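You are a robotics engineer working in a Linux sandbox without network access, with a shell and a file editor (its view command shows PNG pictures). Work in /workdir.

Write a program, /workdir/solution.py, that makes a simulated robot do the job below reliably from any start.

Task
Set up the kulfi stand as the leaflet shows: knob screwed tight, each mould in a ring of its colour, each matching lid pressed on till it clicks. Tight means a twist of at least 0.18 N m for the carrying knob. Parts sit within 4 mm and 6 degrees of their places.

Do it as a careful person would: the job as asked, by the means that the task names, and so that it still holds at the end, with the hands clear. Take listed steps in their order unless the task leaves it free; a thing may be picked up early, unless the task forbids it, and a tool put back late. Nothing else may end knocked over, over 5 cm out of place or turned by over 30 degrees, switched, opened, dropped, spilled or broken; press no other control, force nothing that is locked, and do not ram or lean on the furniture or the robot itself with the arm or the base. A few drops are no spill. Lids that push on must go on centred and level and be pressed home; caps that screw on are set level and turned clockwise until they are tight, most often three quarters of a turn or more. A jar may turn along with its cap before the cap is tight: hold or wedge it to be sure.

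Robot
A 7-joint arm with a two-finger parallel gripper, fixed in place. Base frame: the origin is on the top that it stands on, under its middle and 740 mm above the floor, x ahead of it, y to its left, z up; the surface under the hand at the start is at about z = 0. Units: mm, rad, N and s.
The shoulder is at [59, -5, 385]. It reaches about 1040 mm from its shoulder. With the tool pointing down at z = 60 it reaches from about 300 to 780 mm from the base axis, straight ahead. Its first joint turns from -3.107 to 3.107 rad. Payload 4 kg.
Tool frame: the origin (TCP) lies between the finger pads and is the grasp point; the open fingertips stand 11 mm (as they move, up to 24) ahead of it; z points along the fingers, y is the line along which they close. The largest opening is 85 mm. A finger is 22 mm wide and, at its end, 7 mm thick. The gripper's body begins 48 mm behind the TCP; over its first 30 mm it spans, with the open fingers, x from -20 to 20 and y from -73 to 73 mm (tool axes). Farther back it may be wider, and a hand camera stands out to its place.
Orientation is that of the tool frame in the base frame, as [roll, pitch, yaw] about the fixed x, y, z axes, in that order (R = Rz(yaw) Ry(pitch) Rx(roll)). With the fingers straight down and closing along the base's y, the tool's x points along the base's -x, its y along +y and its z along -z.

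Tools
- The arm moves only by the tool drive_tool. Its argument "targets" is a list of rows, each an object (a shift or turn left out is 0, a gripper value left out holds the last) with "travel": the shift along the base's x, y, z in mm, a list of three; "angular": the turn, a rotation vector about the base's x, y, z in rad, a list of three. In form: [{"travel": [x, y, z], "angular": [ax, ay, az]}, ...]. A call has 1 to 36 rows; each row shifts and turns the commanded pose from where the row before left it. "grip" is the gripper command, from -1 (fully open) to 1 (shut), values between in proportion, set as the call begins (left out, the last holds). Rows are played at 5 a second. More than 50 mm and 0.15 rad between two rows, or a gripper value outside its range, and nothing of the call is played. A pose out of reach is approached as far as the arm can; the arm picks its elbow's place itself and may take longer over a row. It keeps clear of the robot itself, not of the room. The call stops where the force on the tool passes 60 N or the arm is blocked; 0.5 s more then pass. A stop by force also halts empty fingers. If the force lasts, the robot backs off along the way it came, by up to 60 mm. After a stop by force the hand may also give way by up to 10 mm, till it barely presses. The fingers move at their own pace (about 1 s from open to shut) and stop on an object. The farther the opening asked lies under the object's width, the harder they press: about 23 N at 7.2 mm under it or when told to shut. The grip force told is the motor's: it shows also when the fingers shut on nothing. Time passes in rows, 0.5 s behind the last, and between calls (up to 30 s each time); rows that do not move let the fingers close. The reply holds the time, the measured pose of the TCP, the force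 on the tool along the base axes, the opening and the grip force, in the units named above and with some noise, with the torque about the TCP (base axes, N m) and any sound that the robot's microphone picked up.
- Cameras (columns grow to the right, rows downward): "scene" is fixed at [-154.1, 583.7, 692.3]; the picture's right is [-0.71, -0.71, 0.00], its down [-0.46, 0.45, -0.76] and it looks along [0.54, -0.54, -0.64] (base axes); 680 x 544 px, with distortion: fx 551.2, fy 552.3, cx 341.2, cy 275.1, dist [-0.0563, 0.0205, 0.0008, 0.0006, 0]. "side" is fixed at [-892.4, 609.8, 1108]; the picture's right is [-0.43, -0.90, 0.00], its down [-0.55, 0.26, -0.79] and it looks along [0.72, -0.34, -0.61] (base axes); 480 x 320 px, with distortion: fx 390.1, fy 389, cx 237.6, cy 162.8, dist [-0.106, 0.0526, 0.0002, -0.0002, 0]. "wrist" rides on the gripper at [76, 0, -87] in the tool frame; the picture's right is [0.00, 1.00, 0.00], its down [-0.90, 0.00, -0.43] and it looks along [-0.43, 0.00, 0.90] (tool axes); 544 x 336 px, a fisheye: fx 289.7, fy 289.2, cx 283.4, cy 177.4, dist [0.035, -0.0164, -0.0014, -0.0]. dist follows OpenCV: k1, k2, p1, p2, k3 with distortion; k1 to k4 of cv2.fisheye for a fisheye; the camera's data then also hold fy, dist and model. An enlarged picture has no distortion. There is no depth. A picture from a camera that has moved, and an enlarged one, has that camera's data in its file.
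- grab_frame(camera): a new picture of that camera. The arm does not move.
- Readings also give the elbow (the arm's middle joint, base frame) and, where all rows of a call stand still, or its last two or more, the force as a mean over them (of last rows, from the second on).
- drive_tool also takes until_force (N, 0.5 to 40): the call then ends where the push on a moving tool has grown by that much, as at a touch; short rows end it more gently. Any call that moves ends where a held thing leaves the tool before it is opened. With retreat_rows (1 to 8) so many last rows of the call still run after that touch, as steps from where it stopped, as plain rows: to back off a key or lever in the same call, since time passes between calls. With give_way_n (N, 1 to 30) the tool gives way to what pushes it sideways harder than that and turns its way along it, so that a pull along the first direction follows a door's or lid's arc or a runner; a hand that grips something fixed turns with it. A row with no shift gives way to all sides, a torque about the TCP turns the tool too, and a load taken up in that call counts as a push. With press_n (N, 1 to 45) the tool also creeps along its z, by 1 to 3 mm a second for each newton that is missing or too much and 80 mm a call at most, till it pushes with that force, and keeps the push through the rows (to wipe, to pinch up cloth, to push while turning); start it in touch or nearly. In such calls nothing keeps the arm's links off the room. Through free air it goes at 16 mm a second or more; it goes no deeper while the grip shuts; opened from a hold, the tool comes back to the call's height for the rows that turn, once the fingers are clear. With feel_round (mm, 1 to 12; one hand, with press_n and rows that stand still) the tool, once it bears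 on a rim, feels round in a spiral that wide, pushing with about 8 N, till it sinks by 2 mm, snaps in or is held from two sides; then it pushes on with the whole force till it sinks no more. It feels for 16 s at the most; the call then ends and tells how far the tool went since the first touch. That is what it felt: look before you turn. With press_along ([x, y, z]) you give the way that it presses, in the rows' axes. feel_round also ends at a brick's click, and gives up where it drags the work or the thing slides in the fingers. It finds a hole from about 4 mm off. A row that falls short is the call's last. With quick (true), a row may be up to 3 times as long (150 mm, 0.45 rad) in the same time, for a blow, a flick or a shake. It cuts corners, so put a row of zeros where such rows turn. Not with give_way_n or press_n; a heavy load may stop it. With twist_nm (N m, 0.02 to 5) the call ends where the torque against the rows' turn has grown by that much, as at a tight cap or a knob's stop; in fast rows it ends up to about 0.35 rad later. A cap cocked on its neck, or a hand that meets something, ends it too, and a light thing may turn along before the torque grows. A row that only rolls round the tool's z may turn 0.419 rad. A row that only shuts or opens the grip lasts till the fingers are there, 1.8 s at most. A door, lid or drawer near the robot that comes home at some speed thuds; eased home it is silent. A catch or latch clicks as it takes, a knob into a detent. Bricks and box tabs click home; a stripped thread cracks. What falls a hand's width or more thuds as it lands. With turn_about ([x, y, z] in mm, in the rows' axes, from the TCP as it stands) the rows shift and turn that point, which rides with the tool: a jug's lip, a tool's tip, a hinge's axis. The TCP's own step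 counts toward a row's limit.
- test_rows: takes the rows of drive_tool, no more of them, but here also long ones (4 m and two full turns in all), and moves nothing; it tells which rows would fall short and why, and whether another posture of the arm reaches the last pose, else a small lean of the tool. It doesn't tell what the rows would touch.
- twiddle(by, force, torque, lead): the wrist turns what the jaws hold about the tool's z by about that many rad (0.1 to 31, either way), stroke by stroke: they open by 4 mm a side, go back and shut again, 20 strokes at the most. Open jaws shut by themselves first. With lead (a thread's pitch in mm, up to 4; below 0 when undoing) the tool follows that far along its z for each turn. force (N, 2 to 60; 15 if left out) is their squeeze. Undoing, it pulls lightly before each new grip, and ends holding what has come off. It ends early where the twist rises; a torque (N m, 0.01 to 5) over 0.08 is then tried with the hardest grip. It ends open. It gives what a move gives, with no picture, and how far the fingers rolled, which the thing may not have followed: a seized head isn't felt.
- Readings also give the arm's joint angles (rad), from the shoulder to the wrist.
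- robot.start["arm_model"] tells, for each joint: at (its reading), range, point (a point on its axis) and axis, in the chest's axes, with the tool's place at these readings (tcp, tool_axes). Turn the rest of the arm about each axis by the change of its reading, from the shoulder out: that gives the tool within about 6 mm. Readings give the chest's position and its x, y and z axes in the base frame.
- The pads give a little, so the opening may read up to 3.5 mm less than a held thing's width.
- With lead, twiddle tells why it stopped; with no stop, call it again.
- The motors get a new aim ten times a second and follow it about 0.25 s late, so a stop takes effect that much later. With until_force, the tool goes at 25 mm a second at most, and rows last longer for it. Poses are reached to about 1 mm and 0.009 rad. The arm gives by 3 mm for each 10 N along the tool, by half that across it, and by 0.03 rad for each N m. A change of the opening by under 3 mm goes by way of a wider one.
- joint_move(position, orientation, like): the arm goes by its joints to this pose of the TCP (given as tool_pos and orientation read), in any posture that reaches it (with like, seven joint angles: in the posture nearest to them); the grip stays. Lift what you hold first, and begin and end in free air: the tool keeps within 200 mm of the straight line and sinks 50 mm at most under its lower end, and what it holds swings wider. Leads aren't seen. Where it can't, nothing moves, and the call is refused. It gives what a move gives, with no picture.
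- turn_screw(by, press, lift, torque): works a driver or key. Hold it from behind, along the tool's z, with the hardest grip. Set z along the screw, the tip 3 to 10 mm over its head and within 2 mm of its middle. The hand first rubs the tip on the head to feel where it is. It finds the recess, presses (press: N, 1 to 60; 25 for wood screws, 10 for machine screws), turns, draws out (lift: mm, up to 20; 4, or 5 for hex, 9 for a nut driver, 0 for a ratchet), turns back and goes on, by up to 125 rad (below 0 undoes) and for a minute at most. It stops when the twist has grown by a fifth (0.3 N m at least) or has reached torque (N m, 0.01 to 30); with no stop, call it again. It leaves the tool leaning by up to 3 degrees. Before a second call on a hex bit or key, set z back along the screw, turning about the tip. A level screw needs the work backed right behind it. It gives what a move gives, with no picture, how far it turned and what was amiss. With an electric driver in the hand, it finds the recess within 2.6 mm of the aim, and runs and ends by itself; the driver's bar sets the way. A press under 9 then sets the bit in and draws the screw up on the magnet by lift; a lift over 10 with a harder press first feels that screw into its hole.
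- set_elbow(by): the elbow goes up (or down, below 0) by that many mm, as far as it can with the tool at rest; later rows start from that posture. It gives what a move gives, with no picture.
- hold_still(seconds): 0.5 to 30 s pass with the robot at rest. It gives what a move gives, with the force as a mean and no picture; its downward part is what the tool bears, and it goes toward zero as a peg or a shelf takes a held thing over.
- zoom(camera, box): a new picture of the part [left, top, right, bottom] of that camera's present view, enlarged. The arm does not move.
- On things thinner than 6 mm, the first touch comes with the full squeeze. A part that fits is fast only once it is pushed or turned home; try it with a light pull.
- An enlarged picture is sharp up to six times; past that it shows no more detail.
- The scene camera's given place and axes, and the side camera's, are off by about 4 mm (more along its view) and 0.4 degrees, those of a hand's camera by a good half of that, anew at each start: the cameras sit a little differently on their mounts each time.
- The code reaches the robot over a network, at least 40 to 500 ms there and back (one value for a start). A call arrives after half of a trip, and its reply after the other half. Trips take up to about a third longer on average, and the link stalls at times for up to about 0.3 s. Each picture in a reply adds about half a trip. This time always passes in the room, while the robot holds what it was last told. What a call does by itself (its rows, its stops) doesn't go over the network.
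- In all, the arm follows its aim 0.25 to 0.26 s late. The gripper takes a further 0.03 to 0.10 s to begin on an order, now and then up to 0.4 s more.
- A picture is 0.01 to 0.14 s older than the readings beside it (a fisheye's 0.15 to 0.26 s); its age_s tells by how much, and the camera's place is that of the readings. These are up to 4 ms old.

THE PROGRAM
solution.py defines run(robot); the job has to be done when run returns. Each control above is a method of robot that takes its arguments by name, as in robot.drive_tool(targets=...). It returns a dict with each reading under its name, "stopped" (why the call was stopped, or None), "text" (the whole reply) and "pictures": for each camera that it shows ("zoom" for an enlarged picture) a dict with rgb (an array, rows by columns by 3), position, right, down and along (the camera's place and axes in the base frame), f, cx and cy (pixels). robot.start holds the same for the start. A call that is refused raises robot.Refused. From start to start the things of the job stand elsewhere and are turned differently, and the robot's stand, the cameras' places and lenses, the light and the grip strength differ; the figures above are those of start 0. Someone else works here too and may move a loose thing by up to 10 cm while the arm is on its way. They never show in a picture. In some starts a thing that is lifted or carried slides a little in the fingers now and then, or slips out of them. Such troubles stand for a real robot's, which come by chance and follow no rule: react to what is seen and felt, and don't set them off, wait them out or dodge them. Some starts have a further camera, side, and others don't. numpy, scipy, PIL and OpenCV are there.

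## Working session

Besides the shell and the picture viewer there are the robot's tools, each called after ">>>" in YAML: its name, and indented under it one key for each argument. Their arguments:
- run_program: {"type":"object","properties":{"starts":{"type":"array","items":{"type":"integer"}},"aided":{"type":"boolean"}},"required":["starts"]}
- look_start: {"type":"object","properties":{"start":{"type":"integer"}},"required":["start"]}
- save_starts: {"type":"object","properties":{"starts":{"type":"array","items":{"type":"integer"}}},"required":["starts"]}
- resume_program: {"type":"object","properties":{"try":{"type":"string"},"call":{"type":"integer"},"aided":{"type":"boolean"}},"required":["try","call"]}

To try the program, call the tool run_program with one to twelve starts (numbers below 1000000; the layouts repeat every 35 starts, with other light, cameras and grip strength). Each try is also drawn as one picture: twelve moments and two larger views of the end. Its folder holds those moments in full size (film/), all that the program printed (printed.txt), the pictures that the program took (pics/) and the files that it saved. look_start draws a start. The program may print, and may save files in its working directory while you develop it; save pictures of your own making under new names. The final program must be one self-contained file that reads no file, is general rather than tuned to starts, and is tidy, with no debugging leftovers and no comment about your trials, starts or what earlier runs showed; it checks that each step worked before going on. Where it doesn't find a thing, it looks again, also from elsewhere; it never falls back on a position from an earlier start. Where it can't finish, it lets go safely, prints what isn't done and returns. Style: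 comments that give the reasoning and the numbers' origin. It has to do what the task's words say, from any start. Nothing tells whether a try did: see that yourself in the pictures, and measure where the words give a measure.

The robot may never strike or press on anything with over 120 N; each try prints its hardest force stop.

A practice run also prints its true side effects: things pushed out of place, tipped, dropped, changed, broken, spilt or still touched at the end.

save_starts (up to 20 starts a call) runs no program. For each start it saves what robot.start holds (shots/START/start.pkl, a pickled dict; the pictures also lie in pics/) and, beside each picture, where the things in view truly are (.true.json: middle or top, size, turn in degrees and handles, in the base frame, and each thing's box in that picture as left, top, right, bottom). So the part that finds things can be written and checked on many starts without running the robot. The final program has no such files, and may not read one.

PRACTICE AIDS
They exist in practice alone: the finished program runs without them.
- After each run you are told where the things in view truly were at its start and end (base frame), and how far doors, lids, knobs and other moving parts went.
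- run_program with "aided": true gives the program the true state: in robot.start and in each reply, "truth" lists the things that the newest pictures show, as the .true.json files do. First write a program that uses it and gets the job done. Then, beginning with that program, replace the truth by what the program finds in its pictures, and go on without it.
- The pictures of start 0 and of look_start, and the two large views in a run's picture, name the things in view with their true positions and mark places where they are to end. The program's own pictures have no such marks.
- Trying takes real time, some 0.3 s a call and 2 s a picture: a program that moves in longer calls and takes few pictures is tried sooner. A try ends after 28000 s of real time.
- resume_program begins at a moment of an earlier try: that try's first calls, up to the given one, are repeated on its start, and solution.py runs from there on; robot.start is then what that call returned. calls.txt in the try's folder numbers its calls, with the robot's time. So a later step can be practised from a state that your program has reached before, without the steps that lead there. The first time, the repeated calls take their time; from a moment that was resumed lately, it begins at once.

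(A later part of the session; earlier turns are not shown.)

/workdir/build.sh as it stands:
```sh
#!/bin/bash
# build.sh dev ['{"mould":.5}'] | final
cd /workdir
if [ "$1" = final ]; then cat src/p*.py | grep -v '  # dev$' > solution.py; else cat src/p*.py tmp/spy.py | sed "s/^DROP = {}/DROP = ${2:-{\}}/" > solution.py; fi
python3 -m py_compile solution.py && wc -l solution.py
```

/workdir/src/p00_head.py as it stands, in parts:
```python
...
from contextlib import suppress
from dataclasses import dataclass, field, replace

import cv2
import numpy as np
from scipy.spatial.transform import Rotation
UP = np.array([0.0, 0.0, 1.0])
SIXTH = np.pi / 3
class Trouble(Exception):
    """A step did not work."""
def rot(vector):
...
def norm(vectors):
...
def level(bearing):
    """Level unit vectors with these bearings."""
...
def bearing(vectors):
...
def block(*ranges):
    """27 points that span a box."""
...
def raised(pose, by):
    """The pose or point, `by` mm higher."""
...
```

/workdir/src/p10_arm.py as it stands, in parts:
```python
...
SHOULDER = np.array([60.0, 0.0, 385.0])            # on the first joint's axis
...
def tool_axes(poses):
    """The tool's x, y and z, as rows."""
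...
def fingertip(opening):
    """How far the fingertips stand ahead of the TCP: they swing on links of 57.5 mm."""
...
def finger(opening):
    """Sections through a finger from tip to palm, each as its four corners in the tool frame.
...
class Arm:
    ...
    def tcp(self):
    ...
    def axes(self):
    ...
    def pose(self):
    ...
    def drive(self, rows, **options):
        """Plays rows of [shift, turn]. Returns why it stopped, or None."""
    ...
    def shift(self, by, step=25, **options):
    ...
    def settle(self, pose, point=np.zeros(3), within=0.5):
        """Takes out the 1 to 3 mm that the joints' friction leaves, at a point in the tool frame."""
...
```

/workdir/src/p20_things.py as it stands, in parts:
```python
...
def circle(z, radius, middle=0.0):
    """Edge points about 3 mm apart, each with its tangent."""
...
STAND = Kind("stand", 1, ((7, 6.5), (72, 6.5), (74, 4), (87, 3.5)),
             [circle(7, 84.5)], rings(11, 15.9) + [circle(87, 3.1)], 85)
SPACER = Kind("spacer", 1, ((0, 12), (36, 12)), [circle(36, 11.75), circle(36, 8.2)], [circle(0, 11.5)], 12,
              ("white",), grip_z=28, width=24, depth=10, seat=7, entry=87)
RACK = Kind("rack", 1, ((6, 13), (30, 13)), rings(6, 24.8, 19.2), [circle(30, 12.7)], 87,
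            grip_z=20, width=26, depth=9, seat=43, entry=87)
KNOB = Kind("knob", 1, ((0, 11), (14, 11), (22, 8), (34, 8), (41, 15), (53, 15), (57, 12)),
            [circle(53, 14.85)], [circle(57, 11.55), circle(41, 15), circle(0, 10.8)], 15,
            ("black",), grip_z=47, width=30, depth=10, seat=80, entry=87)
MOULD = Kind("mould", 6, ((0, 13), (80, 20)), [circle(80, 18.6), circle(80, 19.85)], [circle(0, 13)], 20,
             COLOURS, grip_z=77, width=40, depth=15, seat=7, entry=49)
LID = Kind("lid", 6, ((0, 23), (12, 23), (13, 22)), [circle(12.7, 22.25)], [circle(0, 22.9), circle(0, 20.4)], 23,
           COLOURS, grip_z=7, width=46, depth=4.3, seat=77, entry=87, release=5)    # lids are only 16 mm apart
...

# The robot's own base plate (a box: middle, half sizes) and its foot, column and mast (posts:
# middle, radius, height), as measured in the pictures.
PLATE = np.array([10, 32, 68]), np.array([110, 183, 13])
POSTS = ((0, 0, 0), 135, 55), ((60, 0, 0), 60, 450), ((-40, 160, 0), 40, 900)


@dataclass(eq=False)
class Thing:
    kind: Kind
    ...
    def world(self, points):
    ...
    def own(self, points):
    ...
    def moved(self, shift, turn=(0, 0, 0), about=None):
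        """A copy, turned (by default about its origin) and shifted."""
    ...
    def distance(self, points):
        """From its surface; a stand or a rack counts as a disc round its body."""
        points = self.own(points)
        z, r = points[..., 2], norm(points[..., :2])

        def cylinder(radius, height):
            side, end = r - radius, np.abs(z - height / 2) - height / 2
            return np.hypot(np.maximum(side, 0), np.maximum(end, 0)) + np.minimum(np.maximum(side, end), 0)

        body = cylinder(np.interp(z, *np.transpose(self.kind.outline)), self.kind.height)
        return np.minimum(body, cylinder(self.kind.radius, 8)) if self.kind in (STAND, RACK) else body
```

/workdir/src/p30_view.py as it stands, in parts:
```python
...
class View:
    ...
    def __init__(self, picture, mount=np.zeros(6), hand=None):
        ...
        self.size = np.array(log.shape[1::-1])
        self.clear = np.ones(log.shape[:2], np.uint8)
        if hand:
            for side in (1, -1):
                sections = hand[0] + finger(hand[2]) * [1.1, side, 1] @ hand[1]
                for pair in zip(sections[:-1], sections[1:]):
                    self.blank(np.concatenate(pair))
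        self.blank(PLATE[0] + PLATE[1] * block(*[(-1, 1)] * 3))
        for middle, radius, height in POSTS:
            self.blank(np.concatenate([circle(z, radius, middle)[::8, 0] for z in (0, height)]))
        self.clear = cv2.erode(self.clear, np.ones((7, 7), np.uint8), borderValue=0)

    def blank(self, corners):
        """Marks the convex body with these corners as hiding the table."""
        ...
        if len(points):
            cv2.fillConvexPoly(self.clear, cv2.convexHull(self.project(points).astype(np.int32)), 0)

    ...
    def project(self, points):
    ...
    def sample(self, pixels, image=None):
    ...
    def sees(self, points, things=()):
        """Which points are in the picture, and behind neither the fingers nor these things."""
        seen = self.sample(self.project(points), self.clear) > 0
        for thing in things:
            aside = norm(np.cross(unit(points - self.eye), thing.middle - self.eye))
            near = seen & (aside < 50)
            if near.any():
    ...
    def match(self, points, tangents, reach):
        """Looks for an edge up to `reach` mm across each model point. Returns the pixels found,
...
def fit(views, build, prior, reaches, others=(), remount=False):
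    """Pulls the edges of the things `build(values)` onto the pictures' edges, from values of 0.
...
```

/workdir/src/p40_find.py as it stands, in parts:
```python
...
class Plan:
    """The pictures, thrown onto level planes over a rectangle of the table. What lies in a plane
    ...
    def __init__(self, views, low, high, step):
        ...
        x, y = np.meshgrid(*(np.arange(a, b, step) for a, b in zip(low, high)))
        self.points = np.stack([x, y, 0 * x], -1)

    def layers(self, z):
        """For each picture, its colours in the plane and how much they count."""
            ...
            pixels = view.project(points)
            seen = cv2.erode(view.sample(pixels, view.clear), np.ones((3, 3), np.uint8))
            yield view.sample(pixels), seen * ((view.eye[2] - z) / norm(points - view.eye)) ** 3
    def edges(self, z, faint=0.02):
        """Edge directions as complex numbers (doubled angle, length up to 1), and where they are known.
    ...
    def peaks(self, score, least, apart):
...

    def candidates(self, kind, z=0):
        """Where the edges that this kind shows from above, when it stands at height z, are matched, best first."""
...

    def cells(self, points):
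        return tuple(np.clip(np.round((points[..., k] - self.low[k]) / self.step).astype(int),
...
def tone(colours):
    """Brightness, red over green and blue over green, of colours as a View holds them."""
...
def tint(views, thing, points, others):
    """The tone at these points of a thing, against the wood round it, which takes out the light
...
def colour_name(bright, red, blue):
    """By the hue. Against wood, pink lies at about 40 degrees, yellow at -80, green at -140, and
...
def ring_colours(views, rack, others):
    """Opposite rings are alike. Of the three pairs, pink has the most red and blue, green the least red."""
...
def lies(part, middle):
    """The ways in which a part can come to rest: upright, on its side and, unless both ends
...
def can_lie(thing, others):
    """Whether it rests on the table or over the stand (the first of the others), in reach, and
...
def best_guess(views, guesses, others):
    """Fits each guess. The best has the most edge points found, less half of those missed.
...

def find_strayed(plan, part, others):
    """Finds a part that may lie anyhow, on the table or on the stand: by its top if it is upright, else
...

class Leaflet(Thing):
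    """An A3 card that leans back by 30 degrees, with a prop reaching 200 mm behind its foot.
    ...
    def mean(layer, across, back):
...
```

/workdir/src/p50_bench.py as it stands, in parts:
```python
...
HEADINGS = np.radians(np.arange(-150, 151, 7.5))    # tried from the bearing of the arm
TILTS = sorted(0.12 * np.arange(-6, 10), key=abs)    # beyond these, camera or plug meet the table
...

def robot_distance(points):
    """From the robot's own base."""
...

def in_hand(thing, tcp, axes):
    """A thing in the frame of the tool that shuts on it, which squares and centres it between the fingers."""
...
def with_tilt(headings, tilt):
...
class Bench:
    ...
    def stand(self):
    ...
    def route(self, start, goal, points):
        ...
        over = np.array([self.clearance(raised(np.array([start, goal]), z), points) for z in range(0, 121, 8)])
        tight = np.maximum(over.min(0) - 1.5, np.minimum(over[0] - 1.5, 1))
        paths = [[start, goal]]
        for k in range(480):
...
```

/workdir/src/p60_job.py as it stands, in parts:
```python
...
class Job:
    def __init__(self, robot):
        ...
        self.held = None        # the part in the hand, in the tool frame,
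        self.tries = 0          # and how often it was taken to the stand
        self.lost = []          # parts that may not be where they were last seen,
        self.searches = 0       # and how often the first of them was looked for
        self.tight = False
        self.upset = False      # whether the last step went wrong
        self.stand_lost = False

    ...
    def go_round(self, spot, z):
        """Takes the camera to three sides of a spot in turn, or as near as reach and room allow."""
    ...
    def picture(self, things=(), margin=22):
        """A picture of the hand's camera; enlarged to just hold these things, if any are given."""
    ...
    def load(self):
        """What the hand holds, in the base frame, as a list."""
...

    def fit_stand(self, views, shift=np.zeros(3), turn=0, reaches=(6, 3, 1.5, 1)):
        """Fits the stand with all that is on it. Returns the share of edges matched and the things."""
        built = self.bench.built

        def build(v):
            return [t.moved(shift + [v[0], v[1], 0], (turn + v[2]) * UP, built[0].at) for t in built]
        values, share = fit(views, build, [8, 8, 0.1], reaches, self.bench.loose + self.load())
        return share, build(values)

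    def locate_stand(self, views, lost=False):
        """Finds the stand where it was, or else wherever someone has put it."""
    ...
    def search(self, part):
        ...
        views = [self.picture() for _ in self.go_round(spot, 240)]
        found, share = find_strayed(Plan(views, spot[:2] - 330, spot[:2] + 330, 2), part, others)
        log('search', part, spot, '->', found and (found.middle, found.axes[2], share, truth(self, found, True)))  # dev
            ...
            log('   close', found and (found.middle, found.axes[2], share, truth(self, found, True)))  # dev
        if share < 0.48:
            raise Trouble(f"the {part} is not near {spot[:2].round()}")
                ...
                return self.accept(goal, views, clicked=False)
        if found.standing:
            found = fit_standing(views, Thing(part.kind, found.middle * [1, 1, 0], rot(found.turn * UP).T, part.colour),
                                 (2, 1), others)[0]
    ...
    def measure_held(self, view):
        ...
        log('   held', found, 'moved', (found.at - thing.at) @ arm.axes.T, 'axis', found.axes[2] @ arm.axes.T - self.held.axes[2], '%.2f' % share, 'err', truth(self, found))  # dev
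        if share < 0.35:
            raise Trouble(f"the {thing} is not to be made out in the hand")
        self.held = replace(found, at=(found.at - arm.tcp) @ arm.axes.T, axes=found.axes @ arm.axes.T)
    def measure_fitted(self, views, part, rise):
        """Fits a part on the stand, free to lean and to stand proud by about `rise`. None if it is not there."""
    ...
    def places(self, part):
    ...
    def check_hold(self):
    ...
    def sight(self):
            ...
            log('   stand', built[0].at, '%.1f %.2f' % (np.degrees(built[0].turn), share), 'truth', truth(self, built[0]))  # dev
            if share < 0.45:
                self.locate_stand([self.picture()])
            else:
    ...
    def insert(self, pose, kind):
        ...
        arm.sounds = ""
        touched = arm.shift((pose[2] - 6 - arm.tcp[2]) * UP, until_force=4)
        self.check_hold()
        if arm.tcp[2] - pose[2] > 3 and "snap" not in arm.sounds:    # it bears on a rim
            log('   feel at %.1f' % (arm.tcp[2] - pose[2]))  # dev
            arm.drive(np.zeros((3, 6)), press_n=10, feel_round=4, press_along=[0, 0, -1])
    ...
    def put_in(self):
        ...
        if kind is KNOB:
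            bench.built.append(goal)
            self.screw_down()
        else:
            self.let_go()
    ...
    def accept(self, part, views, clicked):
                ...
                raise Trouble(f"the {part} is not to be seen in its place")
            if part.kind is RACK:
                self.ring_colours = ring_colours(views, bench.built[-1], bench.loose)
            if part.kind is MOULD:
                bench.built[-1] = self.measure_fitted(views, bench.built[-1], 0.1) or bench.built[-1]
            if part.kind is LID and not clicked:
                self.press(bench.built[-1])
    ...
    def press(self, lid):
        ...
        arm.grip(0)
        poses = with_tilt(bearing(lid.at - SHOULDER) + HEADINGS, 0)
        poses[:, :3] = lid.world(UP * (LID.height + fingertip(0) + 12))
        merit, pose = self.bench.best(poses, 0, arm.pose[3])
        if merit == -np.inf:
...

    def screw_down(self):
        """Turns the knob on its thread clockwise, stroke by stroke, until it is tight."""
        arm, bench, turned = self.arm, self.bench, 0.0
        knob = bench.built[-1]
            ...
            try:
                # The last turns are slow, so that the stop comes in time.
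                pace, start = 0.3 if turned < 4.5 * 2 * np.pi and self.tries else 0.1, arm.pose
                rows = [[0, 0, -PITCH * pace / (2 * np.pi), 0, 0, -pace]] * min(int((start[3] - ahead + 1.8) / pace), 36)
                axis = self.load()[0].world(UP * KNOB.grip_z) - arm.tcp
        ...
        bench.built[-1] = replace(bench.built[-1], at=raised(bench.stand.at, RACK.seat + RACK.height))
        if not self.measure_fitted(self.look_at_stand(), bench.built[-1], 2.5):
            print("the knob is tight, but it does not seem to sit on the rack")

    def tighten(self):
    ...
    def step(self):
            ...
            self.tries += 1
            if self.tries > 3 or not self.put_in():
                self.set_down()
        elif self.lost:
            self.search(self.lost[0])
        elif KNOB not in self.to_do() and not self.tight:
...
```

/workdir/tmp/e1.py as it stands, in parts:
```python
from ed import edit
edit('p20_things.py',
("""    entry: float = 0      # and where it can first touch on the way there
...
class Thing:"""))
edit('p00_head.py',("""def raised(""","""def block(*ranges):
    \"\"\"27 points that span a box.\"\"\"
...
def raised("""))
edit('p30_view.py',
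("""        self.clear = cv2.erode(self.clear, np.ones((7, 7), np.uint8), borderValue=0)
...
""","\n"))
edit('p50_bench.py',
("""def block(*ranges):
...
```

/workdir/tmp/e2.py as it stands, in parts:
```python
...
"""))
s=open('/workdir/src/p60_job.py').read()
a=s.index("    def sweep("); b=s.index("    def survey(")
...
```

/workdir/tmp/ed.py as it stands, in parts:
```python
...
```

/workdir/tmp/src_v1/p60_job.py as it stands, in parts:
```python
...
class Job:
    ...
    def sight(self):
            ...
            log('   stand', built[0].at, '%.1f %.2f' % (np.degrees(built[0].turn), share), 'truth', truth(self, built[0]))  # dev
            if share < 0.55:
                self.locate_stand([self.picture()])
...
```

View /workdir/tmp/o.png

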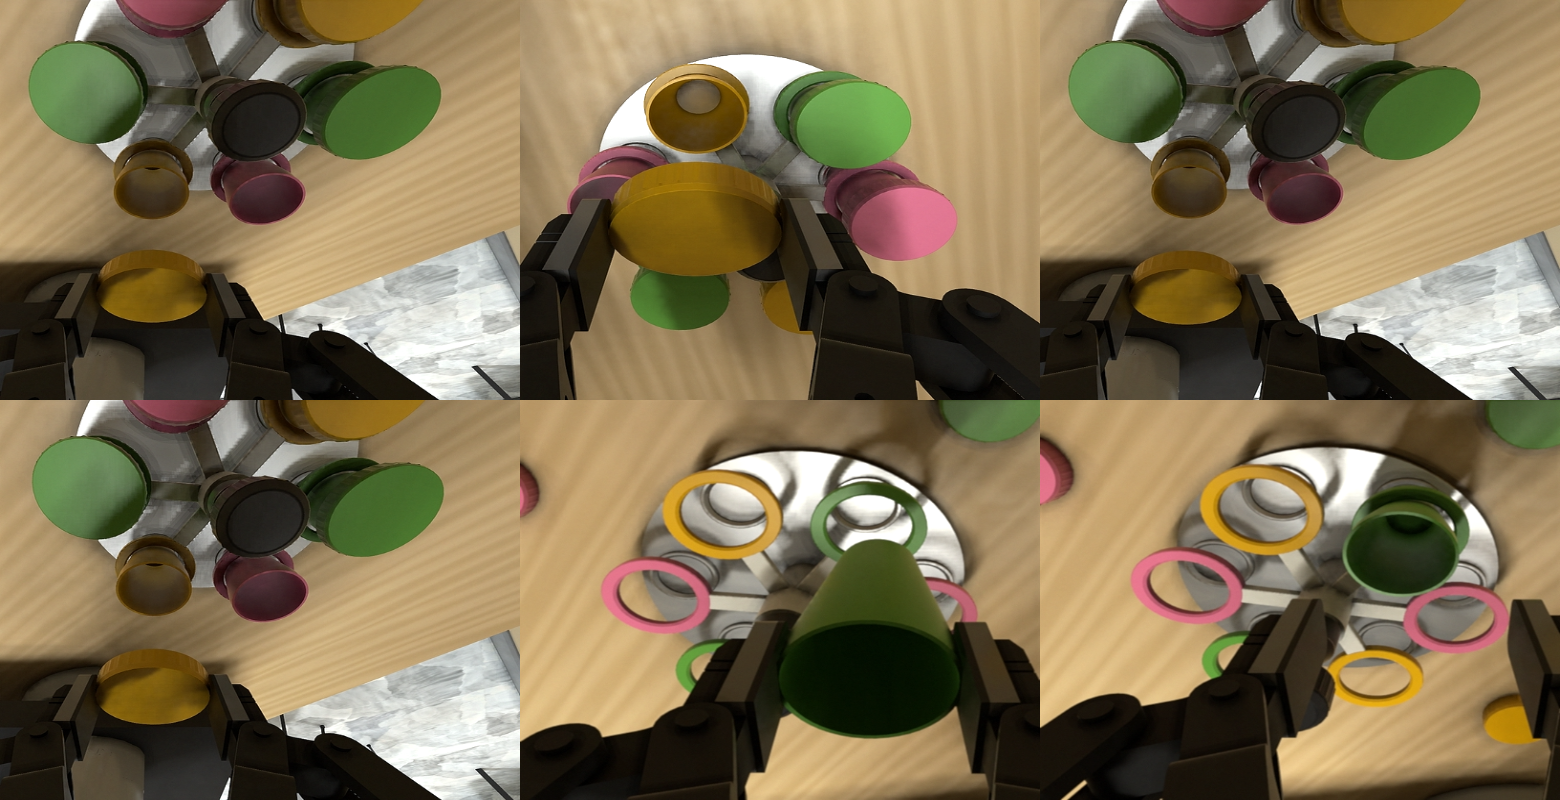

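```bash
cd /workdir; python3 - <<'E'
import re,glob,collections,numpy as np
S=collections.defaultdict(list)
for f in sorted(glob.glob('runs/02[14]_*/log.txt')):
    kind=None; feel=False
    for l in open(f):
        m=re.match(r'place (?:\w+ )?(\w+) \[',l)
        if m: kind=m[1]; feel=False
        if 'feel at' in l: feel=True; S['feel at '+kind].append(float(l.split()[-1]))
        m=re.match(r'   inserted (\S+) ?(.*)',l)
        if m: S['inserted '+kind].append(m[1]+('f' if feel else '')+('' if kind!='lid' else 's' if 'snap' in m[2] else '-'))
        m=re.match(r'   held .*? (\d\.\d\d) err \[(.*)\]',l)
        if m: S['held '+kind].append(m[1])
        m=re.match(r'   fitted (?:\w+ )?(\w+) \[(.*?)\] \[(.*?)\] (\S+)',l)
        if m and m[1]=='mould': S['lean mould'].append(round(float(np.hypot(*map(float,m[3].split()))),2))
        m=re.match(r'   stand .* truth \[(.*)\]',l)
        if m: S['turn err '+f[5:-8]].append(m[1].split(', ')[-1])
for k,v in sorted(S.items()):
    print(k, ' '.join(map(str,v)) if not k.startswith(('held','lean')) else (sorted(v)[:14] if k[0]=='h' else sorted(v)[-12:]))
E
tmp/lg.sh 024_start32 326 335 260
```

```text
feel at knob 9.0
feel at lid 7.2 9.3 3.0 6.4 8.4 9.0 6.7 8.2 9.0 6.6 9.1
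feel at mould 3.3 4.0 3.4 5.1
feel at rack 8.9
feel at spacer 28.3 34.2 34.0 41.2 3.1 62.8 9.9 47.3 8.1 31.5 60.7
held knob ['0.76', '0.93', '0.94', '0.96', '0.96', '0.96', '0.97', '0.97']
held lid ['0.39', '0.40', '0.42', '0.48', '0.49', '0.70', '0.72', '0.78', '0.78', '0.81', '0.81', '0.81', '0.82', '0.85']
held mould ['0.71', '0.71', '0.71', '0.71', '0.73', '0.73', '0.74', '0.74', '0.75', '0.76', '0.77', '0.77', '0.77', '0.78']
held rack ['0.32', '0.34', '0.35', '0.50', '0.61', '0.63', '0.63', '0.65', '0.65', '0.66', '0.74', '0.77']
held spacer ['0.57', '0.74', '0.78', '0.78', '0.79', '0.85', '0.85', '0.85', '0.86', '0.91', '0.96']
inserted knob 1.8f 0.4 0.2 0.0 0.7 0.4 0.4 0.4
inserted lid -2.2s -0.1s -2.5fs 0.5s -0.1fs 0.2s -0.1s 0.1s 0.0s -0.1s -0.0s 0.1s 0.4s -0.1s 0.0s -0.2fs -2.8fs 0.7s 0.0s -0.3fs -0.2s -1.2fs 0.5s 0.1s 0.3s 0.3s -2.1fs 0.6s -0.1s -0.4fs 0.3s -8.7f- -6.0- -11.0- 0.7s -0.0s -2.6fs -0.5s -3.7s -0.1fs
inserted mould -0.0 -0.2 1.9 -0.1 -0.1 0.2 -0.4 0.3 -0.2 -1.0 -0.0 2.7 0.1 -0.1 0.2 -0.1 -0.2 0.1 0.9f -2.1f 1.9 -2.7f 0.6 -0.5 0.3 0.2 1.4 0.0 -0.6f 0.1 0.1 0.2 0.2 0.2 -0.1 0.0 -1.2 -0.0 -0.4 -0.4 -0.3 -0.2 0.1 0.2 0.1 0.1 0.1
inserted rack -1.1 -2.0 0.3 -0.1 -0.1 -1.3 0.0 -3.4 -2.0f
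inserted spacer -0.6f -0.4f -0.4f 0.4f -0.4f 0.1f -0.4f -2.9f 0.2f -0.2f 0.1f
lean mould [0.01, 0.01, 0.01, 0.01, 0.02, 0.02, 0.02, 0.02, 0.02, 0.02, 0.07, 0.07]
turn err 021_start10 -0.4 -1.7 -1.7 -0.1 -0.3 -0.3 -0.6 -0.6 -0.7 -0.8
turn err 021_start13 2.7 -0.1 -0.1 -0.1 0.0 -0.0 -0.3 -0.4 -0.4 -0.4 -0.6 -0.2 -0.3 -0.6 -0.3 -0.6 -0.6 -0.6 -0.6 -0.6 -0.6 -0.3 -0.4 -0.6 -0.6 -0.5 -0.4 -0.2 -0.0 -0.1 -0.3 -0.4
turn err 021_start16 -0.7 2.0 1.8 2.1 0.7 0.7 0.4 0.6
turn err 021_start22 0.1 0.0 0.1 0.1 0.1 0.1 0.1 0.1 -0.1 -0.1 0.1 0.1 0.1 0.1 0.0 0.1 0.0 0.2 0.1 0.0 0.1 0.1 0.0 0.1 -0.0 0.0 0.0 -0.0 0.0 -0.1 -0.1 -0.1 -0.1 -0.0 -0.3 -0.2
turn err 021_start34 1.0 0.0 0.3 0.2 0.1 0.1 0.1 0.1 0.0 -0.1 -0.1
turn err 021_start8 0.0 -2.3 -0.9 0.5 -0.2 -0.2 -0.3 -0.2 -0.2 -0.2 -0.4 -0.4 -0.4 -0.4 -0.4 -0.2 -0.3 -0.3 -0.3 -0.5 -0.3 -0.2 -0.1 -0.3 -0.3 -0.2 -0.2 -0.2 -0.3 -0.2 -0.3 -0.4 -0.4 -0.3 -0.4
turn err 024_start0 0.1 0.0 -2.4 -0.2 -0.0 -0.1 -1.9 -2.7 -3.0 -3.0 -2.9 -3.1 -2.5 -2.5 -2.9 -3.0 -2.8 -3.0 -3.2 -2.2 -2.2 -2.1
turn err 024_start10 -0.3 -0.3 -1.9 -0.2 -0.3 -0.2 -0.1
turn err 024_start13 2.9 -0.1 -0.1 -0.2 0.0 0.0 -0.0 -0.1 -0.5 -0.4 -0.7 -1.0 -0.7 -0.6 -0.7 -0.6 -0.5 -0.6 -0.6 -0.7 -0.7 -0.6 -1.2 -1.3 -1.2 -1.3 -1.2 -1.2 -1.1 -1.4 -1.2 -1.1 -1.1 -1.6 -1.0 -1.1 -1.3
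turn err 024_start16 -0.2 2.1 1.8 0.5 0.6 0.7 0.5 0.4 0.4 0.1 -0.7 -0.7 -0.6 -0.8 -0.6 -0.7 -0.6 -0.7 -0.7 -0.7 -0.7 -0.7 -0.9 -0.7 -0.6 -0.6 -0.6 -0.6 -0.7 -0.7 -0.6 -0.7 -0.6 -0.6 -0.7
turn err 024_start32 1.0 0.7 0.5 0.5 0.7 0.7 0.7 0.6 0.9 1.0 0.6 0.5 0.5 0.5 0.5 0.8 0.6 0.6 0.9 0.5 0.6 0.6 0.6 0.6 0.7 0.7 0.5 0.6 0.5 0.6 0.6 0.6 0.6 0.6 0.5 0.6 0.6 0.6 0.7
turn err 024_start34 1.1 2.0 0.2 0.1 0.0 0.1 0.0 1.7 2.0 -0.8 -0.8 -0.7 -1.0 -0.7 -0.7 -0.9 -0.9 -0.7 -1.1 -0.9 -0.8 -0.9 -0.9 -0.8 -0.9 -0.9 -1.0 -0.9 -0.9 -1.1 -1.1 -1.3 -1.0 -0.9 -1.1 -0.9 -1.1
#326 {n: 1, d: [-0.2, -0.3, 1.5]} t 533.1 [360.5, -127.8, 127.7] F [0.0, -0.8, 0.3] Mz -0.01 w 45.3  
#327 {n: 1, d: [0.4, 0.0, -0.3]} t 533.8 [360.6, -127.7, 126.6] F [-0.5, 0.1, 0.0] Mz -0.03 w 45.3  
#328 {n: 1, d: [0.3, -0.1, 0.4]} t 534.6 [360.5, -127.9, 127.7] F [0.6, 0.0, 0.1] Mz 0.01 w 45.3  
#329 {n: 1, d: [0.4, 0.1, -0.3]} t 535.3 [360.5, -127.9, 127.6] F [-0.7, 0.2, -0.2] Mz 0.01 w 45.3  
#330 {n: 1, d: [0.4, 0.1, -0.3]} t 536.1 [361.6, -127.3, 127.5] F [0.6, 0.8, 0.3] Mz 0.02 w 45.3  
#331 {until_force: 4, n: 1, d: [0.0, 0.0, -19.3]} t 537.2 [361.3, -127.4, 123.2] F [-0.2, 0.2, -0.7] Mz 0.02 w 45.3 stopped in row 1: the force on the tool changed by as much as was asked; the commanded pose now lies on the rows line, as far along as the tool 
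   feel at 9.0
#332 {press_n: 10, feel_round: 4, press_along: [0, 0, -1], n: 3, } t 541.0 [363.2, -127.2, 110.1] F [0.5, -0.6, 0.4] Mz 0.03 w 45.3 stopped in row 3: it sank and bears again, or is held from two sides {the tool went since the first touch: [1.9, 0.3, -11.6]}
#333 {until_force: 15, n: 1, d: [0.0, 0.0, -8.0]} t 541.9 [365.1, -128.1, 105.5] F [0.0, -0.5, 8.4] Mz -0.04 w 45.3  
   inserted -8.7 
#334 {grip: -0.19, n: 1, } t 543.7 [365.2, -128.2, 105.4] F [0.1, 0.3, 0.6] Mz -0.02 w 51.0  
#335 {n: 5, d: [0.0, 0.0, 59.6]} t 545.2 [364.4, -128.1, 160.5] F [-0.3, 0.3, 0.0] Mz 0.02 w 51.0  
```

```bash
cd /workdir/tmp; cp -r ../src src_v2; cat > e3.py <<'E'
from ed import edit
edit('p20_things.py',
("""# The robot's own base plate (a box: middle, half sizes) and its foot, column and mast (posts:
# middle, radius, height), as measured in the pictures.""","""# The robot's own base plate (a box: middle, half sizes) and its foot, column and mast (posts:
# middle of the lower end, radius, height), as measured in the pictures."""),
("((60, 0, 0), 60, 450), ((-40, 160, 0), 40, 900)","((60, 0, 80), 60, 370), ((-40, 160, 80), 40, 820)"),
("""        points = self.own(points)
        z, r = points[..., 2], norm(points[..., :2])

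        def cylinder(radius, height):
            side, end = r - radius, np.abs(z - height / 2) - height / 2
            return np.hypot(np.maximum(side, 0), np.maximum(end, 0)) + np.minimum(np.maximum(side, end), 0)

        body = cylinder(np.interp(z, *np.transpose(self.kind.outline)), self.kind.height)
        return np.minimum(body, cylinder(self.kind.radius, 8)) if self.kind in (STAND, RACK) else body
""","""        points, kind = self.own(points), self.kind
        body = cylinder_distance(points, np.interp(points[..., 2], *np.transpose(kind.outline)), kind.height)
        return np.minimum(body, cylinder_distance(points, kind.radius, 8)) if kind in (STAND, RACK) else body

    def corners(self):
        return self.world(np.concatenate([circle(*point)[::3, 0] for point in self.kind.outline]))
"""),
("""@dataclass(eq=False)
class Thing:""","""def signed_distance(beyond):
    \"\"\"From a body, given how far a point is beyond each of its pairs of faces; below 0 inside.\"\"\"
    return norm(np.maximum(beyond, 0)) + np.minimum(beyond.max(-1), 0)


def cylinder_distance(points, radius, height):
    return signed_distance(np.stack([norm(points[..., :2]) - radius,
                                     np.abs(points[..., 2] - height / 2) - height / 2], -1))


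def robot_distance(points):
    return np.min([signed_distance(np.abs(points - PLATE[0]) - PLATE[1]),
                   *(cylinder_distance(points - foot, radius, height) for foot, radius, height in POSTS)], 0)


@dataclass(eq=False)
class Thing:"""))
s=open('/workdir/src/p50_bench.py').read()
a=s.index("def robot_distance("); b=s.index("def in_hand(")
open('/workdir/src/p50_bench.py','w').write(s[:a]+s[b:])
edit('p50_bench.py',
("""        tight = np.maximum(over.min(0) - 1.5, np.minimum(over[0] - 1.5, 1))
""","""        tight = np.maximum(over.min(0) - 1.5, np.minimum(over[0] - 1.5, 1))    # never tighter than at the ends
"""))
edit('p30_view.py',
("""        self.clear = np.ones(log.shape[:2], np.uint8)
        if hand:
            for side in (1, -1):
                sections = hand[0] + finger(hand[2]) * [1.1, side, 1] @ hand[1]
                for pair in zip(sections[:-1], sections[1:]):
                    self.blank(np.concatenate(pair))
        self.blank(PLATE[0] + PLATE[1] * block(*[(-1, 1)] * 3))
        for middle, radius, height in POSTS:
            self.blank(np.concatenate([circle(z, radius, middle)[::8, 0] for z in (0, height)]))
        self.clear = cv2.erode(self.clear, np.ones((7, 7), np.uint8), borderValue=0)
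""","""        self.table = np.ones(log.shape[:2], np.uint8)    # where the table is in sight
        if hand:
            for side in (1, -1):
                sections = hand[0] + finger(hand[2]) * [1.1, side, 1] @ hand[1]
                for pair in zip(sections[:-1], sections[1:]):
                    self.blank(np.concatenate(pair))
        self.table = cv2.erode(self.table, np.ones((7, 7), np.uint8), borderValue=0)
        self.clear = self.table.copy()                   # where the fingers hide nothing
        self.blank(PLATE[0] + PLATE[1] * block(*[(-1, 1)] * 3))
        for foot, radius, height in POSTS:
            self.blank(np.concatenate([circle(z, radius, foot)[::8, 0] for z in (0, height)]))
"""),
("cv2.fillConvexPoly(self.clear,","cv2.fillConvexPoly(self.table,"),
("""        \"\"\"Which points are in the picture, and behind neither the fingers nor these things.\"\"\"
        seen = self.sample(self.project(points), self.clear) > 0
""","""        \"\"\"Which points are in the picture, and behind neither the fingers nor these things.
        What hides the table is taken to hide only low points.\"\"\"
        pixels = self.project(points)
        seen = np.where(points[:, 2] < 50, self.sample(pixels, self.table), self.sample(pixels, self.clear)) > 0
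"""))
s=open('/workdir/src/p40_find.py').read()
s=s.replace("view.sample(pixels, view.clear)","view.sample(pixels, view.table)")
a=s.index("    def candidates("); b=s.index("    def cells(")
s=s[:a]+'''    def correlate(self, image, points, weights=1.0):
        """For each cell, the weighted mean of the image at these offsets from it."""
        half = int(np.abs(points[:, :2]).max() / self.step) + 2
        kernel = np.zeros((2 * half + 1,) * 2)
        np.add.at(kernel, tuple((np.round(points[:, 1::-1] / self.step).astype(int) + half).T), weights)
        return cv2.filter2D(image.astype(float), -1, kernel / len(points))

    def match(self, points, tangents):
        """For each cell, how well these level edges are matched when shifted there."""
        z = round(points[:, 2].mean())
        if z not in self.known_edges:
            self.known_edges[z] = self.edges(z)
        (edges, known), normals = self.known_edges[z], -np.exp(2j * bearing(tangents))
        return (sum(self.correlate(part(edges), points, part(normals)) for part in (np.real, np.imag))
                / np.maximum(self.correlate(known, points), 0.7))

    def candidates(self, kind, z=0):
        """Where the face of this kind is matched when it stands at height z, best first."""
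        points, tangents = np.concatenate(kind.face).transpose(1, 0, 2)
        turns = [rot(turn * UP).T for turn in (np.arange(0, SIXTH, 0.08) if kind is RACK else [0])]
        scores = [self.match(raised(points @ axes, z), tangents @ axes) for axes in turns]
        score, best = np.max(scores, 0), np.argmax(scores, 0)
        return [(score[cell], Thing(kind, raised(self.points[cell], z), turns[best[cell]]))
                for cell in self.peaks(score, 0.25, min(kind.radius, 30))]

    def stain(self, colour):
        """A function that gives, for the plane at a height, the share of the pictures with this colour
        there, less what is usual round about. One picture alone counts for half."""
        stains = []
        for view, (image, weight) in zip(self.views, self.layers(0)):
            wood = np.median(image[weight >= 0.2 * weight.max()], 0)
            stains.append((colour_name(*tone(view.image - wood)) == colour) * view.table.astype(np.float32))

        @cache
        def layer(z):
            pixels = [view.project(raised(self.points, z)) for view in self.views]
            share = (sum(view.sample(p, stain) for view, p, stain in zip(self.views, pixels, stains))
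                     / np.maximum(sum(view.sample(p, view.table) for view, p in zip(self.views, pixels)), 2))
            return share - 0.7 * cv2.GaussianBlur(share, (0, 0), 30 / self.step)
        return layer

'''+s[b:]
s=s.replace('''        self.points = np.stack([x, y, 0 * x], -1)
''','''        self.points = np.stack([x, y, 0 * x], -1)
        self.known_edges = {}
''')
a=s.index("def find_strayed("); b=s.index("class Leaflet(")
s=s[:a]+'''def find_strayed(plan, part, places, others):
    """Finds a part that may lie anyhow: on the table, on the stand, or in one of its `places`.
    Guesses come from its outline and colour as seen from above. Returns it and the share of its edges found."""
    kind, guesses = part.kind, []
    if kind is RACK:
        guesses = [guess for z in (0, RACK.entry) for _, guess in plan.candidates(kind, z)[:8]]
        return best_guess(plan.views, guesses + places, others)
    for view in plan.views:
        for other in others:
            if other.colour == part.colour:
                view.blank(other.corners())
    stain, away = plan.stain(part.colour), norm((plan.points - others[0].at)[..., :2])
    body = np.concatenate([circle(z, 0.7 * np.interp(z, *np.transpose(kind.outline)))[::3, 0]
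                           for z in np.linspace(2, kind.height - 2, 8)])
    for floor in (0, 7, 49, 88):    # the table, the stand, the rack, the moulds
        for way in lies(part, np.zeros(3)):
            way = way.moved((floor - way.lowest) * UP)
            z = floor + kind.height if abs(way.axes[2, 2]) > 0.9 else way.middle[2]    # its top, or its flanks
            points, tangents = way.edges(1e4 * UP)
            points, tangents = way.world(points), tangents @ way.axes
            keep = (np.abs(points[:, 2] - z) < 5) & (np.abs(tangents[:, 2]) < 0.5)
            score = plan.match(points[keep], tangents[keep]) + plan.correlate(stain(round(z)), way.world(body))
            found = ((score[cell], way.moved(plan.points[cell]))
                     for cell in plan.peaks(score * (floor == 0 or away < 105), 0.4, 15)[:20])
            guesses += islice((guess for guess in found if can_lie(guess[1], others)), 3)
    guesses = sorted(guesses, key=lambda guess: -guess[0])[:24]
    log('     stained', *('%s %.2f |' % (g.middle.round(), s) for s, g in guesses[:24:2]))  # dev
    return best_guess(plan.views, [guess for _, guess in guesses] + places, others)


'''+s[b:]
open('/workdir/src/p40_find.py','w').write(s)
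edit('p00_head.py',("field, replace\n","field, replace\nfrom functools import cache\nfrom itertools import islice\n"))
edit('p60_job.py',("spot[:2] + 330, 2), part, others)","spot[:2] + 330, 2), part, self.places(part), others)"))
E
python3 e3.py; python3 --version; cat > a5.py <<'E'
from lib import *
import lib,ast
lib.log=print
def truth_things(W):
    tr={}
    for v in W:
        for t in v.truth: tr[(t['name'],tuple(np.round(np.array(t['centre'])/10)))]=t
    return list(tr.values())
def test(d,ns,kind,colour,at,true=None):
    V,T=setup(d); W=[V[n] for n in ns]
    O=things(truth_things(W)); at=np.array(at,float)
    me=min((o for o in O if o.kind is kind),key=lambda o:norm(o.middle-(at if true is None else true))); O.remove(me)
    for o in O:
        if o.kind in (MOULD,LID): o.colour=str(colour_name(*tint(W,o,o.world(circle(o.kind.height,0.55*o.kind.radius)[:,0]),[x for x in O if x is not o])))
    t=time.time()
    P=Plan(W,at[:2]-330,at[:2]+330,2)
    f,s=find_strayed(P,Thing(kind,at,colour=colour),[],O)
    print(d,kind.name,'true',me.middle,'->',f and (f.middle,f.axes[2]),s,'%.1fs'%(time.time()-t))
if __name__=='__main__':
    test('021_start34',[47,49,51],SPACER,'white',[294,-266,136])
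    test('021_start10',[89,91,94],KNOB,'black',[22,383,0])
    test('021_start16',[66,68,70],RACK,'',[276,106,0])
    test('024_start0',[225,227,229],MOULD,'green',[657,111,0],[745,59,17])
    test('024_start0',[239,241,243],MOULD,'green',[707,208,0],[745,59,17])
E
python3 a5.py | cut -c1-330
```

```text
Python 3.13.15
     stained [ 406. -324.   12.] 1.48 | [ 406. -324.   12.] 1.33 | [294. -12.  18.] 1.25 | [ 326. -328.   12.] 0.98 | [ 222. -258.   12.] 0.97 | [ 252. -322.   12.] 0.95 | [ 334. -204.   12.] 0.94 | [ 366. -260.   12.] 0.94 | [ 254. -204.   12.] 0.91 | [ 322. -328.   19.] 0.90 | [ 234. -304.   12.] 0.89 | [ 224. -260.   19.] 0.8
     guesses [ 404. -322.   10.] [-0.3  1.   0. ] 0.64 101 | [ 404. -322.   10.] [ 0.2 -1.  -0. ] 0.60 64 | [ 404. -323.   11.] [-0.2  1.  -0.1] 0.53 59 | [295. -12.  19.] [-0.  0.  1.] 0.48 17 |
021_start34 spacer true [ 404. -321.   12.] -> (array([ 404.36, -321.83,   10.37]), array([-0.25,  0.97,  0.03])) 0.6409090909090909 2.3s
     stained [-62. 367.  28.] 1.56 | [148. 207.  36.] 1.03 | [152. 199.  28.] 1.00 | [200. 267.  21.] 0.98 | [154. 199.  28.] 0.96 | [204. 267.  14.] 0.93 | [176. 135.  14.] 0.88 | [164. 247. 116.] 0.87 | [234. 245.  36.] 0.87 | [196. 267.  21.] 0.86 | [140. 185.  21.] 0.86 | [200. 263.  14.] 0.85 |
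     guesses [-63. 365.  27.] [0. 0. 1.] 0.83 200 | [-66. 366.  32.] [-0.1  0.  -1. ] 0.54 71 | [153. 199.  33.] [-0.2  0.3  1. ] 0.50 38 | [196. 145.  83.] [-0.3  0.1  1. ] 0.57 34 | [149. 205.  38.] [-0.2  0.2  1. ] 0.47 34 |
021_start10 knob true [-63. 365.  29.] -> (array([-63.47, 365.42,  26.67]), array([0.02, 0.01, 1.  ])) 0.832089552238806 2.6s
     guesses [291. 169.  13.] [0. 0. 1.] 0.75 1048 | [218. 248.  12.] [-0.  0.  1.] 0.40 138 | [323. 272.  10.] [0. 0. 1.] 0.38 96 | [474. -39.  12.] [0. 0. 1.] 0.36 39 | [396. 193.  12.] [-0.  0.  1.] 0.35 31 |
021_start16 rack true [291. 169.  15.] -> (array([291.16, 169.46,  12.85]), array([0.  , 0.01, 1.  ])) 0.7516457211250748 1.0s
     stained [743.  59.  16.] 1.64 | [539. -41.  40.] 0.92 | [461.  65.  89.] 0.88 | [745.  55.  16.] 0.83 | [725.  55.  40.] 0.80 | [723.  59.  40.] 0.78 | [349. 109.  47.] 0.74 | [747.  57.  16.] 0.73 | [341. 107.  40.] 0.65 | [415. 125.  89.] 0.63 | [341.  13.  16.] 0.62 | [427.  33.  65.] 0.61 |
     guesses [744.  59.  14.] [-0.  -1.   0.1] 0.80 240 | [467.  66. 100.] [-0. -0. -1.] 0.44 43 | [354. 109.  44.] [ 0.2  0.1 -1. ] 0.58 39 | [421.  34.  57.] [-1.   0.1  0.1] 0.45 38 | [430.  55. 134.] [-0.1 -0.  -1. ] 0.46 35 |
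024_start0 mould true [745.  59.  17.] -> (array([744.46,  59.22,  13.77]), array([-0.02, -1.  ,  0.09])) 0.8011695906432749 2.7s
     stained [743.  56.  16.] 1.68 | [ 721. -108.   16.] 0.94 | [745.  58.  16.] 0.89 | [741.  68.  40.] 0.88 | [749.  50.  16.] 0.85 | [ 721. -122.   16.] 0.79 | [545. -26.  40.] 0.73 | [449.  50.  47.] 0.66 | [411. 140.  89.] 0.64 | [443.  46.  47.] 0.61 | [441.  48.  23.] 0.59 | [433.  44.  16.] 0.58 |
     guesses [744.  59.  15.] [-0.  -1.   0.1] 0.82 178 | [439.  45.  49.] [ 0. -0.  1.] 0.46 53 | [412. 140.  90.] [0.1 0.  1. ] 0.47 40 | [438.  44.  48.] [ 0. -0.  1.] 0.43 38 | [435.  47.  21.] [-0.5 -0.8  0.1] 0.46 36 |
024_start0 mould true [745.  59.  17.] -> (array([744.08,  59.08,  14.65]), array([-0.04, -0.99,  0.11])) 0.823045267489712 2.5s
```

```bash
cd /workdir/tmp; cat > e4.py <<'E'
from ed import edit
edit('p60_job.py',
("""    def fit_stand(self, views, shift=np.zeros(3), turn=0, reaches=(6, 3, 1.5, 1)):
        \"\"\"Fits the stand with all that is on it. Returns the share of edges matched and the things.\"\"\"
        built = self.bench.built

        def build(v):
            return [t.moved(shift + [v[0], v[1], 0], (turn + v[2]) * UP, built[0].at) for t in built]
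        values, share = fit(views, build, [8, 8, 0.1], reaches, self.bench.loose + self.load())
""","""    def fit_stand(self, views, shift=np.zeros(3), turn=0, reaches=(6, 3, 1.5, 1), play=0):
        \"\"\"Fits the stand with all that is on it; with `play`, it is turned by about that against the rest.
        Returns the share of edges matched and the things.\"\"\"
        built = self.bench.built

        def build(v):
            return [t.moved(shift + [v[0], v[1], 0], (turn + v[2] + play * (1 + v[3]) * (t.kind is STAND)) * UP,
                            built[0].at) for t in built]
        values, share = fit(views, build, [8, 8, 0.1, 1.5], reaches, self.bench.loose + self.load())
"""),
("""        if found.standing:
            found = fit_standing""","""        if abs(found.lowest) < 4:
            found = found.moved(-found.lowest * UP)    # it rests on the table
        if found.standing:
            found = fit_standing"""),
("if share < 0.48:","if share < 0.55:"),
("""        if share < 0.35:
            raise Trouble(f"the {thing} is not to be made""","""        if share < 0.45:
            raise Trouble(f"the {thing} is not to be made"""),
("""        touched = arm.shift((pose[2] - 6 - arm.tcp[2]) * UP, until_force=4)
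        self.check_hold()
        if arm.tcp[2] - pose[2] > 3 and "snap" not in arm.sounds:    # it bears on a rim
""","""        for aside in 2.5 * level(SIXTH * np.array([0, 3, 1, 4, 2, 5, 0])):
            touched = arm.shift((pose[2] - 6 - arm.tcp[2]) * UP, until_force=4)
            self.check_hold()
            if kind is not MOULD or arm.tcp[2] - pose[2] < 2:
                break
            # A mould's foot is on the seat's rim. Slid along, it would stick and swing; so it is lifted.
            log('   peck at %.1f' % (arm.tcp[2] - pose[2]))  # dev
            arm.shift(5 * UP)
            arm.settle(raised(pose, arm.tcp[2] - pose[2]) + np.r_[aside, 0, 0], self.held.at, within=0.8)
        if kind is not MOULD and arm.tcp[2] - pose[2] > 3 and "snap" not in arm.sounds:    # it bears on a rim
"""),
("""            bench.built.append(goal)
            self.screw_down()
""","""            bench.built.append(goal)
            self.screw_down(free=4.5)
"""),
("""            if part.kind is MOULD:
                bench.built[-1] = self.measure_fitted(views, bench.built[-1], 0.1) or bench.built[-1]
""","""            if part.kind is MOULD and norm(found.axes[2, :2]) > 0.04:    # a seated one leans by half of that at most
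                print(f"the {part} stands askew; putting it in anew")
                bench.built.pop()
                bench.loose.append(found)
            elif part.kind is MOULD:
                bench.built[-1] = self.measure_fitted(views, bench.built[-1], 0.1) or bench.built[-1]
"""),
("""        poses = with_tilt(bearing(lid.at - SHOULDER) + HEADINGS, 0)
        poses[:, :3] = lid.world(UP * (LID.height + fingertip(0) + 12))
""","""        poses = np.concatenate([with_tilt(bearing(lid.at - SHOULDER) + HEADINGS, tilt) for tilt in TILTS[:9]])
        x, _, z = tool_axes(poses).transpose(1, 0, 2)    # the fingertips' lowest edge goes 12 mm over its middle
        poses[:, :3] = lid.world(UP * (LID.height + 12)) - fingertip(0) * z + 11 * np.sign(poses[:, 4:]) * x
"""),
("""    def screw_down(self):
        \"\"\"Turns the knob on its thread clockwise, stroke by stroke, until it is tight.\"\"\"
""","""    def screw_down(self, free):
        \"\"\"Turns the knob on its thread clockwise, stroke by stroke, until it is tight.
        After the turns that are sure to be `free` it goes slowly, so that the stop comes in time.\"\"\"
"""),
("""                # The last turns are slow, so that the stop comes in time.
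                pace, start = 0.3 if turned < 4.5 * 2 * np.pi and self.tries else 0.1, arm.pose
""","""                pace, start = 0.3 if turned < free * 2 * np.pi else 0.1, arm.pose
"""),
("""        if not self.measure_fitted(self.look_at_stand(), bench.built[-1], 2.5):
            print("the knob is tight, but it does not seem to sit on the rack")
""","""
    def inspect_frame(self):
        \"\"\"The rack has some degrees of play on the post until the knob is tight. The moulds' seats
        can glare from one side, so their turn against the rack is measured from three.\"\"\"
        bench = self.bench
        views = self.look_at_stand()
        views += [self.picture(bench.built) for _ in self.go_round(bench.stand.at, 200)]
        self.locate_stand(views)
        fits = [self.fit_stand(views, reaches=(1.5, 1, 0.7), play=play) for play in np.linspace(-0.05, 0.05, 6)]
        log('   play', *('%.1f %.1f %.3f |' % (np.degrees(b[0].turn), np.degrees(b[2].turn), s) for s, b in fits), truth(self, bench.stand, True), truth(self, bench.built[2], True))  # dev
        bench.built = max(fits, key=lambda f: f[0])[1]
        if not self.measure_fitted(views, bench.built[-1], 2.5):
            raise Trouble("the knob is tight, but it does not sit on the rack")
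        self.ring_colours = ring_colours(views, bench.built[-2], bench.things(bench.built[-2]))
"""),
("""            if part.kind is RACK:
                self.ring_colours = ring_colours(views, bench.built[-1], bench.loose)
""",""),
("""            if self.tries > 3 or not self.put_in():
                self.set_down()
""","""            if self.tries > 3 or not self.put_in():
                self.tries = 0
                self.set_down()
"""),
("""            self.tries = 0
            self.screw_down()
""","""            self.screw_down(free=0)
        elif self.tight and not self.ring_colours:
            self.inspect_frame()
"""))
E
python3 e4.py; cd ..; ./build.sh dev; sed -n '/def insert/,/def put_in/p' src/p60_job.py
```

```text
1759 solution.py
    def insert(self, pose, kind):
        """Lowers the held part into its place by touch. Returns whether it clicked."""
        arm = self.arm
        above = raised(pose, kind.entry + 3 - kind.seat)
        arm.follow([raised(pose, arm.tcp[2] - pose[2]), above], until_force=6)
        arm.settle(above, self.held.at)
        arm.sounds = ""
        for aside in 2.5 * level(SIXTH * np.array([0, 3, 1, 4, 2, 5, 0])):
            touched = arm.shift((pose[2] - 6 - arm.tcp[2]) * UP, until_force=4)
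            self.check_hold()
            if kind is not MOULD or arm.tcp[2] - pose[2] < 2:
                break
            # A mould's foot is on the seat's rim. Slid along, it would stick and swing; so it is lifted.
            log('   peck at %.1f' % (arm.tcp[2] - pose[2]))  # dev
            arm.shift(5 * UP)
            arm.settle(raised(pose, arm.tcp[2] - pose[2]) + np.r_[aside, 0, 0], self.held.at, within=0.8)
        if kind is not MOULD and arm.tcp[2] - pose[2] > 3 and "snap" not in arm.sounds:    # it bears on a rim
            log('   feel at %.1f' % (arm.tcp[2] - pose[2]))  # dev
            arm.drive(np.zeros((3, 6)), press_n=10, feel_round=4, press_along=[0, 0, -1])
        if kind is LID and touched and arm.tcp[2] - pose[2] < 5 and "snap" not in arm.sounds:
            arm.shift(-8 * UP, until_force=15)    # at about 17 N it would slide in the fingers
        self.check_hold()
        log('   inserted %.1f' % (self.load()[0].at[2] - kind.seat), arm.sounds)  # dev
        clicked = kind is LID and "snap" in arm.sounds
        if not clicked and not (touched and arm.tcp[2] - pose[2] < 3):
            raise Trouble(f"the {self.held} did not go home")
        return clicked

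    def put_in(self):
```

```bash
cd /workdir/tmp; cat > e5.py <<'E'
from ed import edit
edit('p60_job.py',
("""        for aside in 2.5 * level(SIXTH * np.array([0, 3, 1, 4, 2, 5, 0])):
            touched = arm.shift((pose[2] - 6 - arm.tcp[2]) * UP, until_force=4)
            self.check_hold()
            if kind is not MOULD or arm.tcp[2] - pose[2] < 2:
                break
            # A mould's foot is on the seat's rim. Slid along, it would stick and swing; so it is lifted.
            log('   peck at %.1f' % (arm.tcp[2] - pose[2]))  # dev
            arm.shift(5 * UP)
            arm.settle(raised(pose, arm.tcp[2] - pose[2]) + np.r_[aside, 0, 0], self.held.at, within=0.8)
        if kind is not MOULD and arm.tcp[2] - pose[2] > 3 and "snap" not in arm.sounds:    # it bears on a rim
            log('   feel at %.1f' % (arm.tcp[2] - pose[2]))  # dev
            arm.drive(np.zeros((3, 6)), press_n=10, feel_round=4, press_along=[0, 0, -1])
        if kind is LID and touched and arm.tcp[2] - pose[2] < 5 and "snap" not in arm.sounds:
            arm.shift(-8 * UP, until_force=15)    # at about 17 N it would slide in the fingers
        self.check_hold()
        log('   inserted %.1f' % (self.load()[0].at[2] - kind.seat), arm.sounds)  # dev
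        clicked = kind is LID and "snap" in arm.sounds
        if not clicked and not (touched and arm.tcp[2] - pose[2] < 3):
""","""
        def proud():
            return arm.tcp[2] - pose[2]

        def lower():
            touch = arm.shift(-(proud() + 6) * UP, until_force=4)
            self.check_hold()
            return touch

        touched = lower()
        if kind is MOULD:
            # Slid along the seat's rim, its foot would stick; so it is lifted and tried a little aside.
            for aside in 2.5 * level(SIXTH * np.array([0, 3, 1, 4, 2, 5])):
                if proud() > 2.8:
                    log('   peck at %.1f' % proud())  # dev
                    arm.shift(5 * UP)
                    arm.settle(raised(pose, proud()) + np.r_[aside, 0, 0], self.held.at, within=0.8)
                    touched = lower()
        elif proud() > 3 and "snap" not in arm.sounds:    # it bears on a rim
            log('   feel at %.1f' % proud())  # dev
            arm.drive(np.zeros((3, 6)), press_n=10, feel_round=4, press_along=[0, 0, -1])
        if kind is LID and touched and proud() < 5 and "snap" not in arm.sounds:
            arm.shift(-8 * UP, until_force=15)    # at about 17 N it would slide in the fingers
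        self.check_hold()
        log('   inserted %.1f' % (self.load()[0].at[2] - kind.seat), arm.sounds)  # dev
        clicked = kind is LID and "snap" in arm.sounds
        if not clicked and not (touched and proud() < 3):
"""),
("""            raise Trouble("the knob is tight, but it does not sit on the rack")
""","""            self.tight = False
            raise Trouble("the knob does not sit on the rack")
"""))
E
python3 e5.py; cd ..; ./build.sh dev '{"mould":0.25,"lid":0.25,"spacer":0.4,"knob":0.4,"rack":0.2}'
```

```text
1769 solution.py
```

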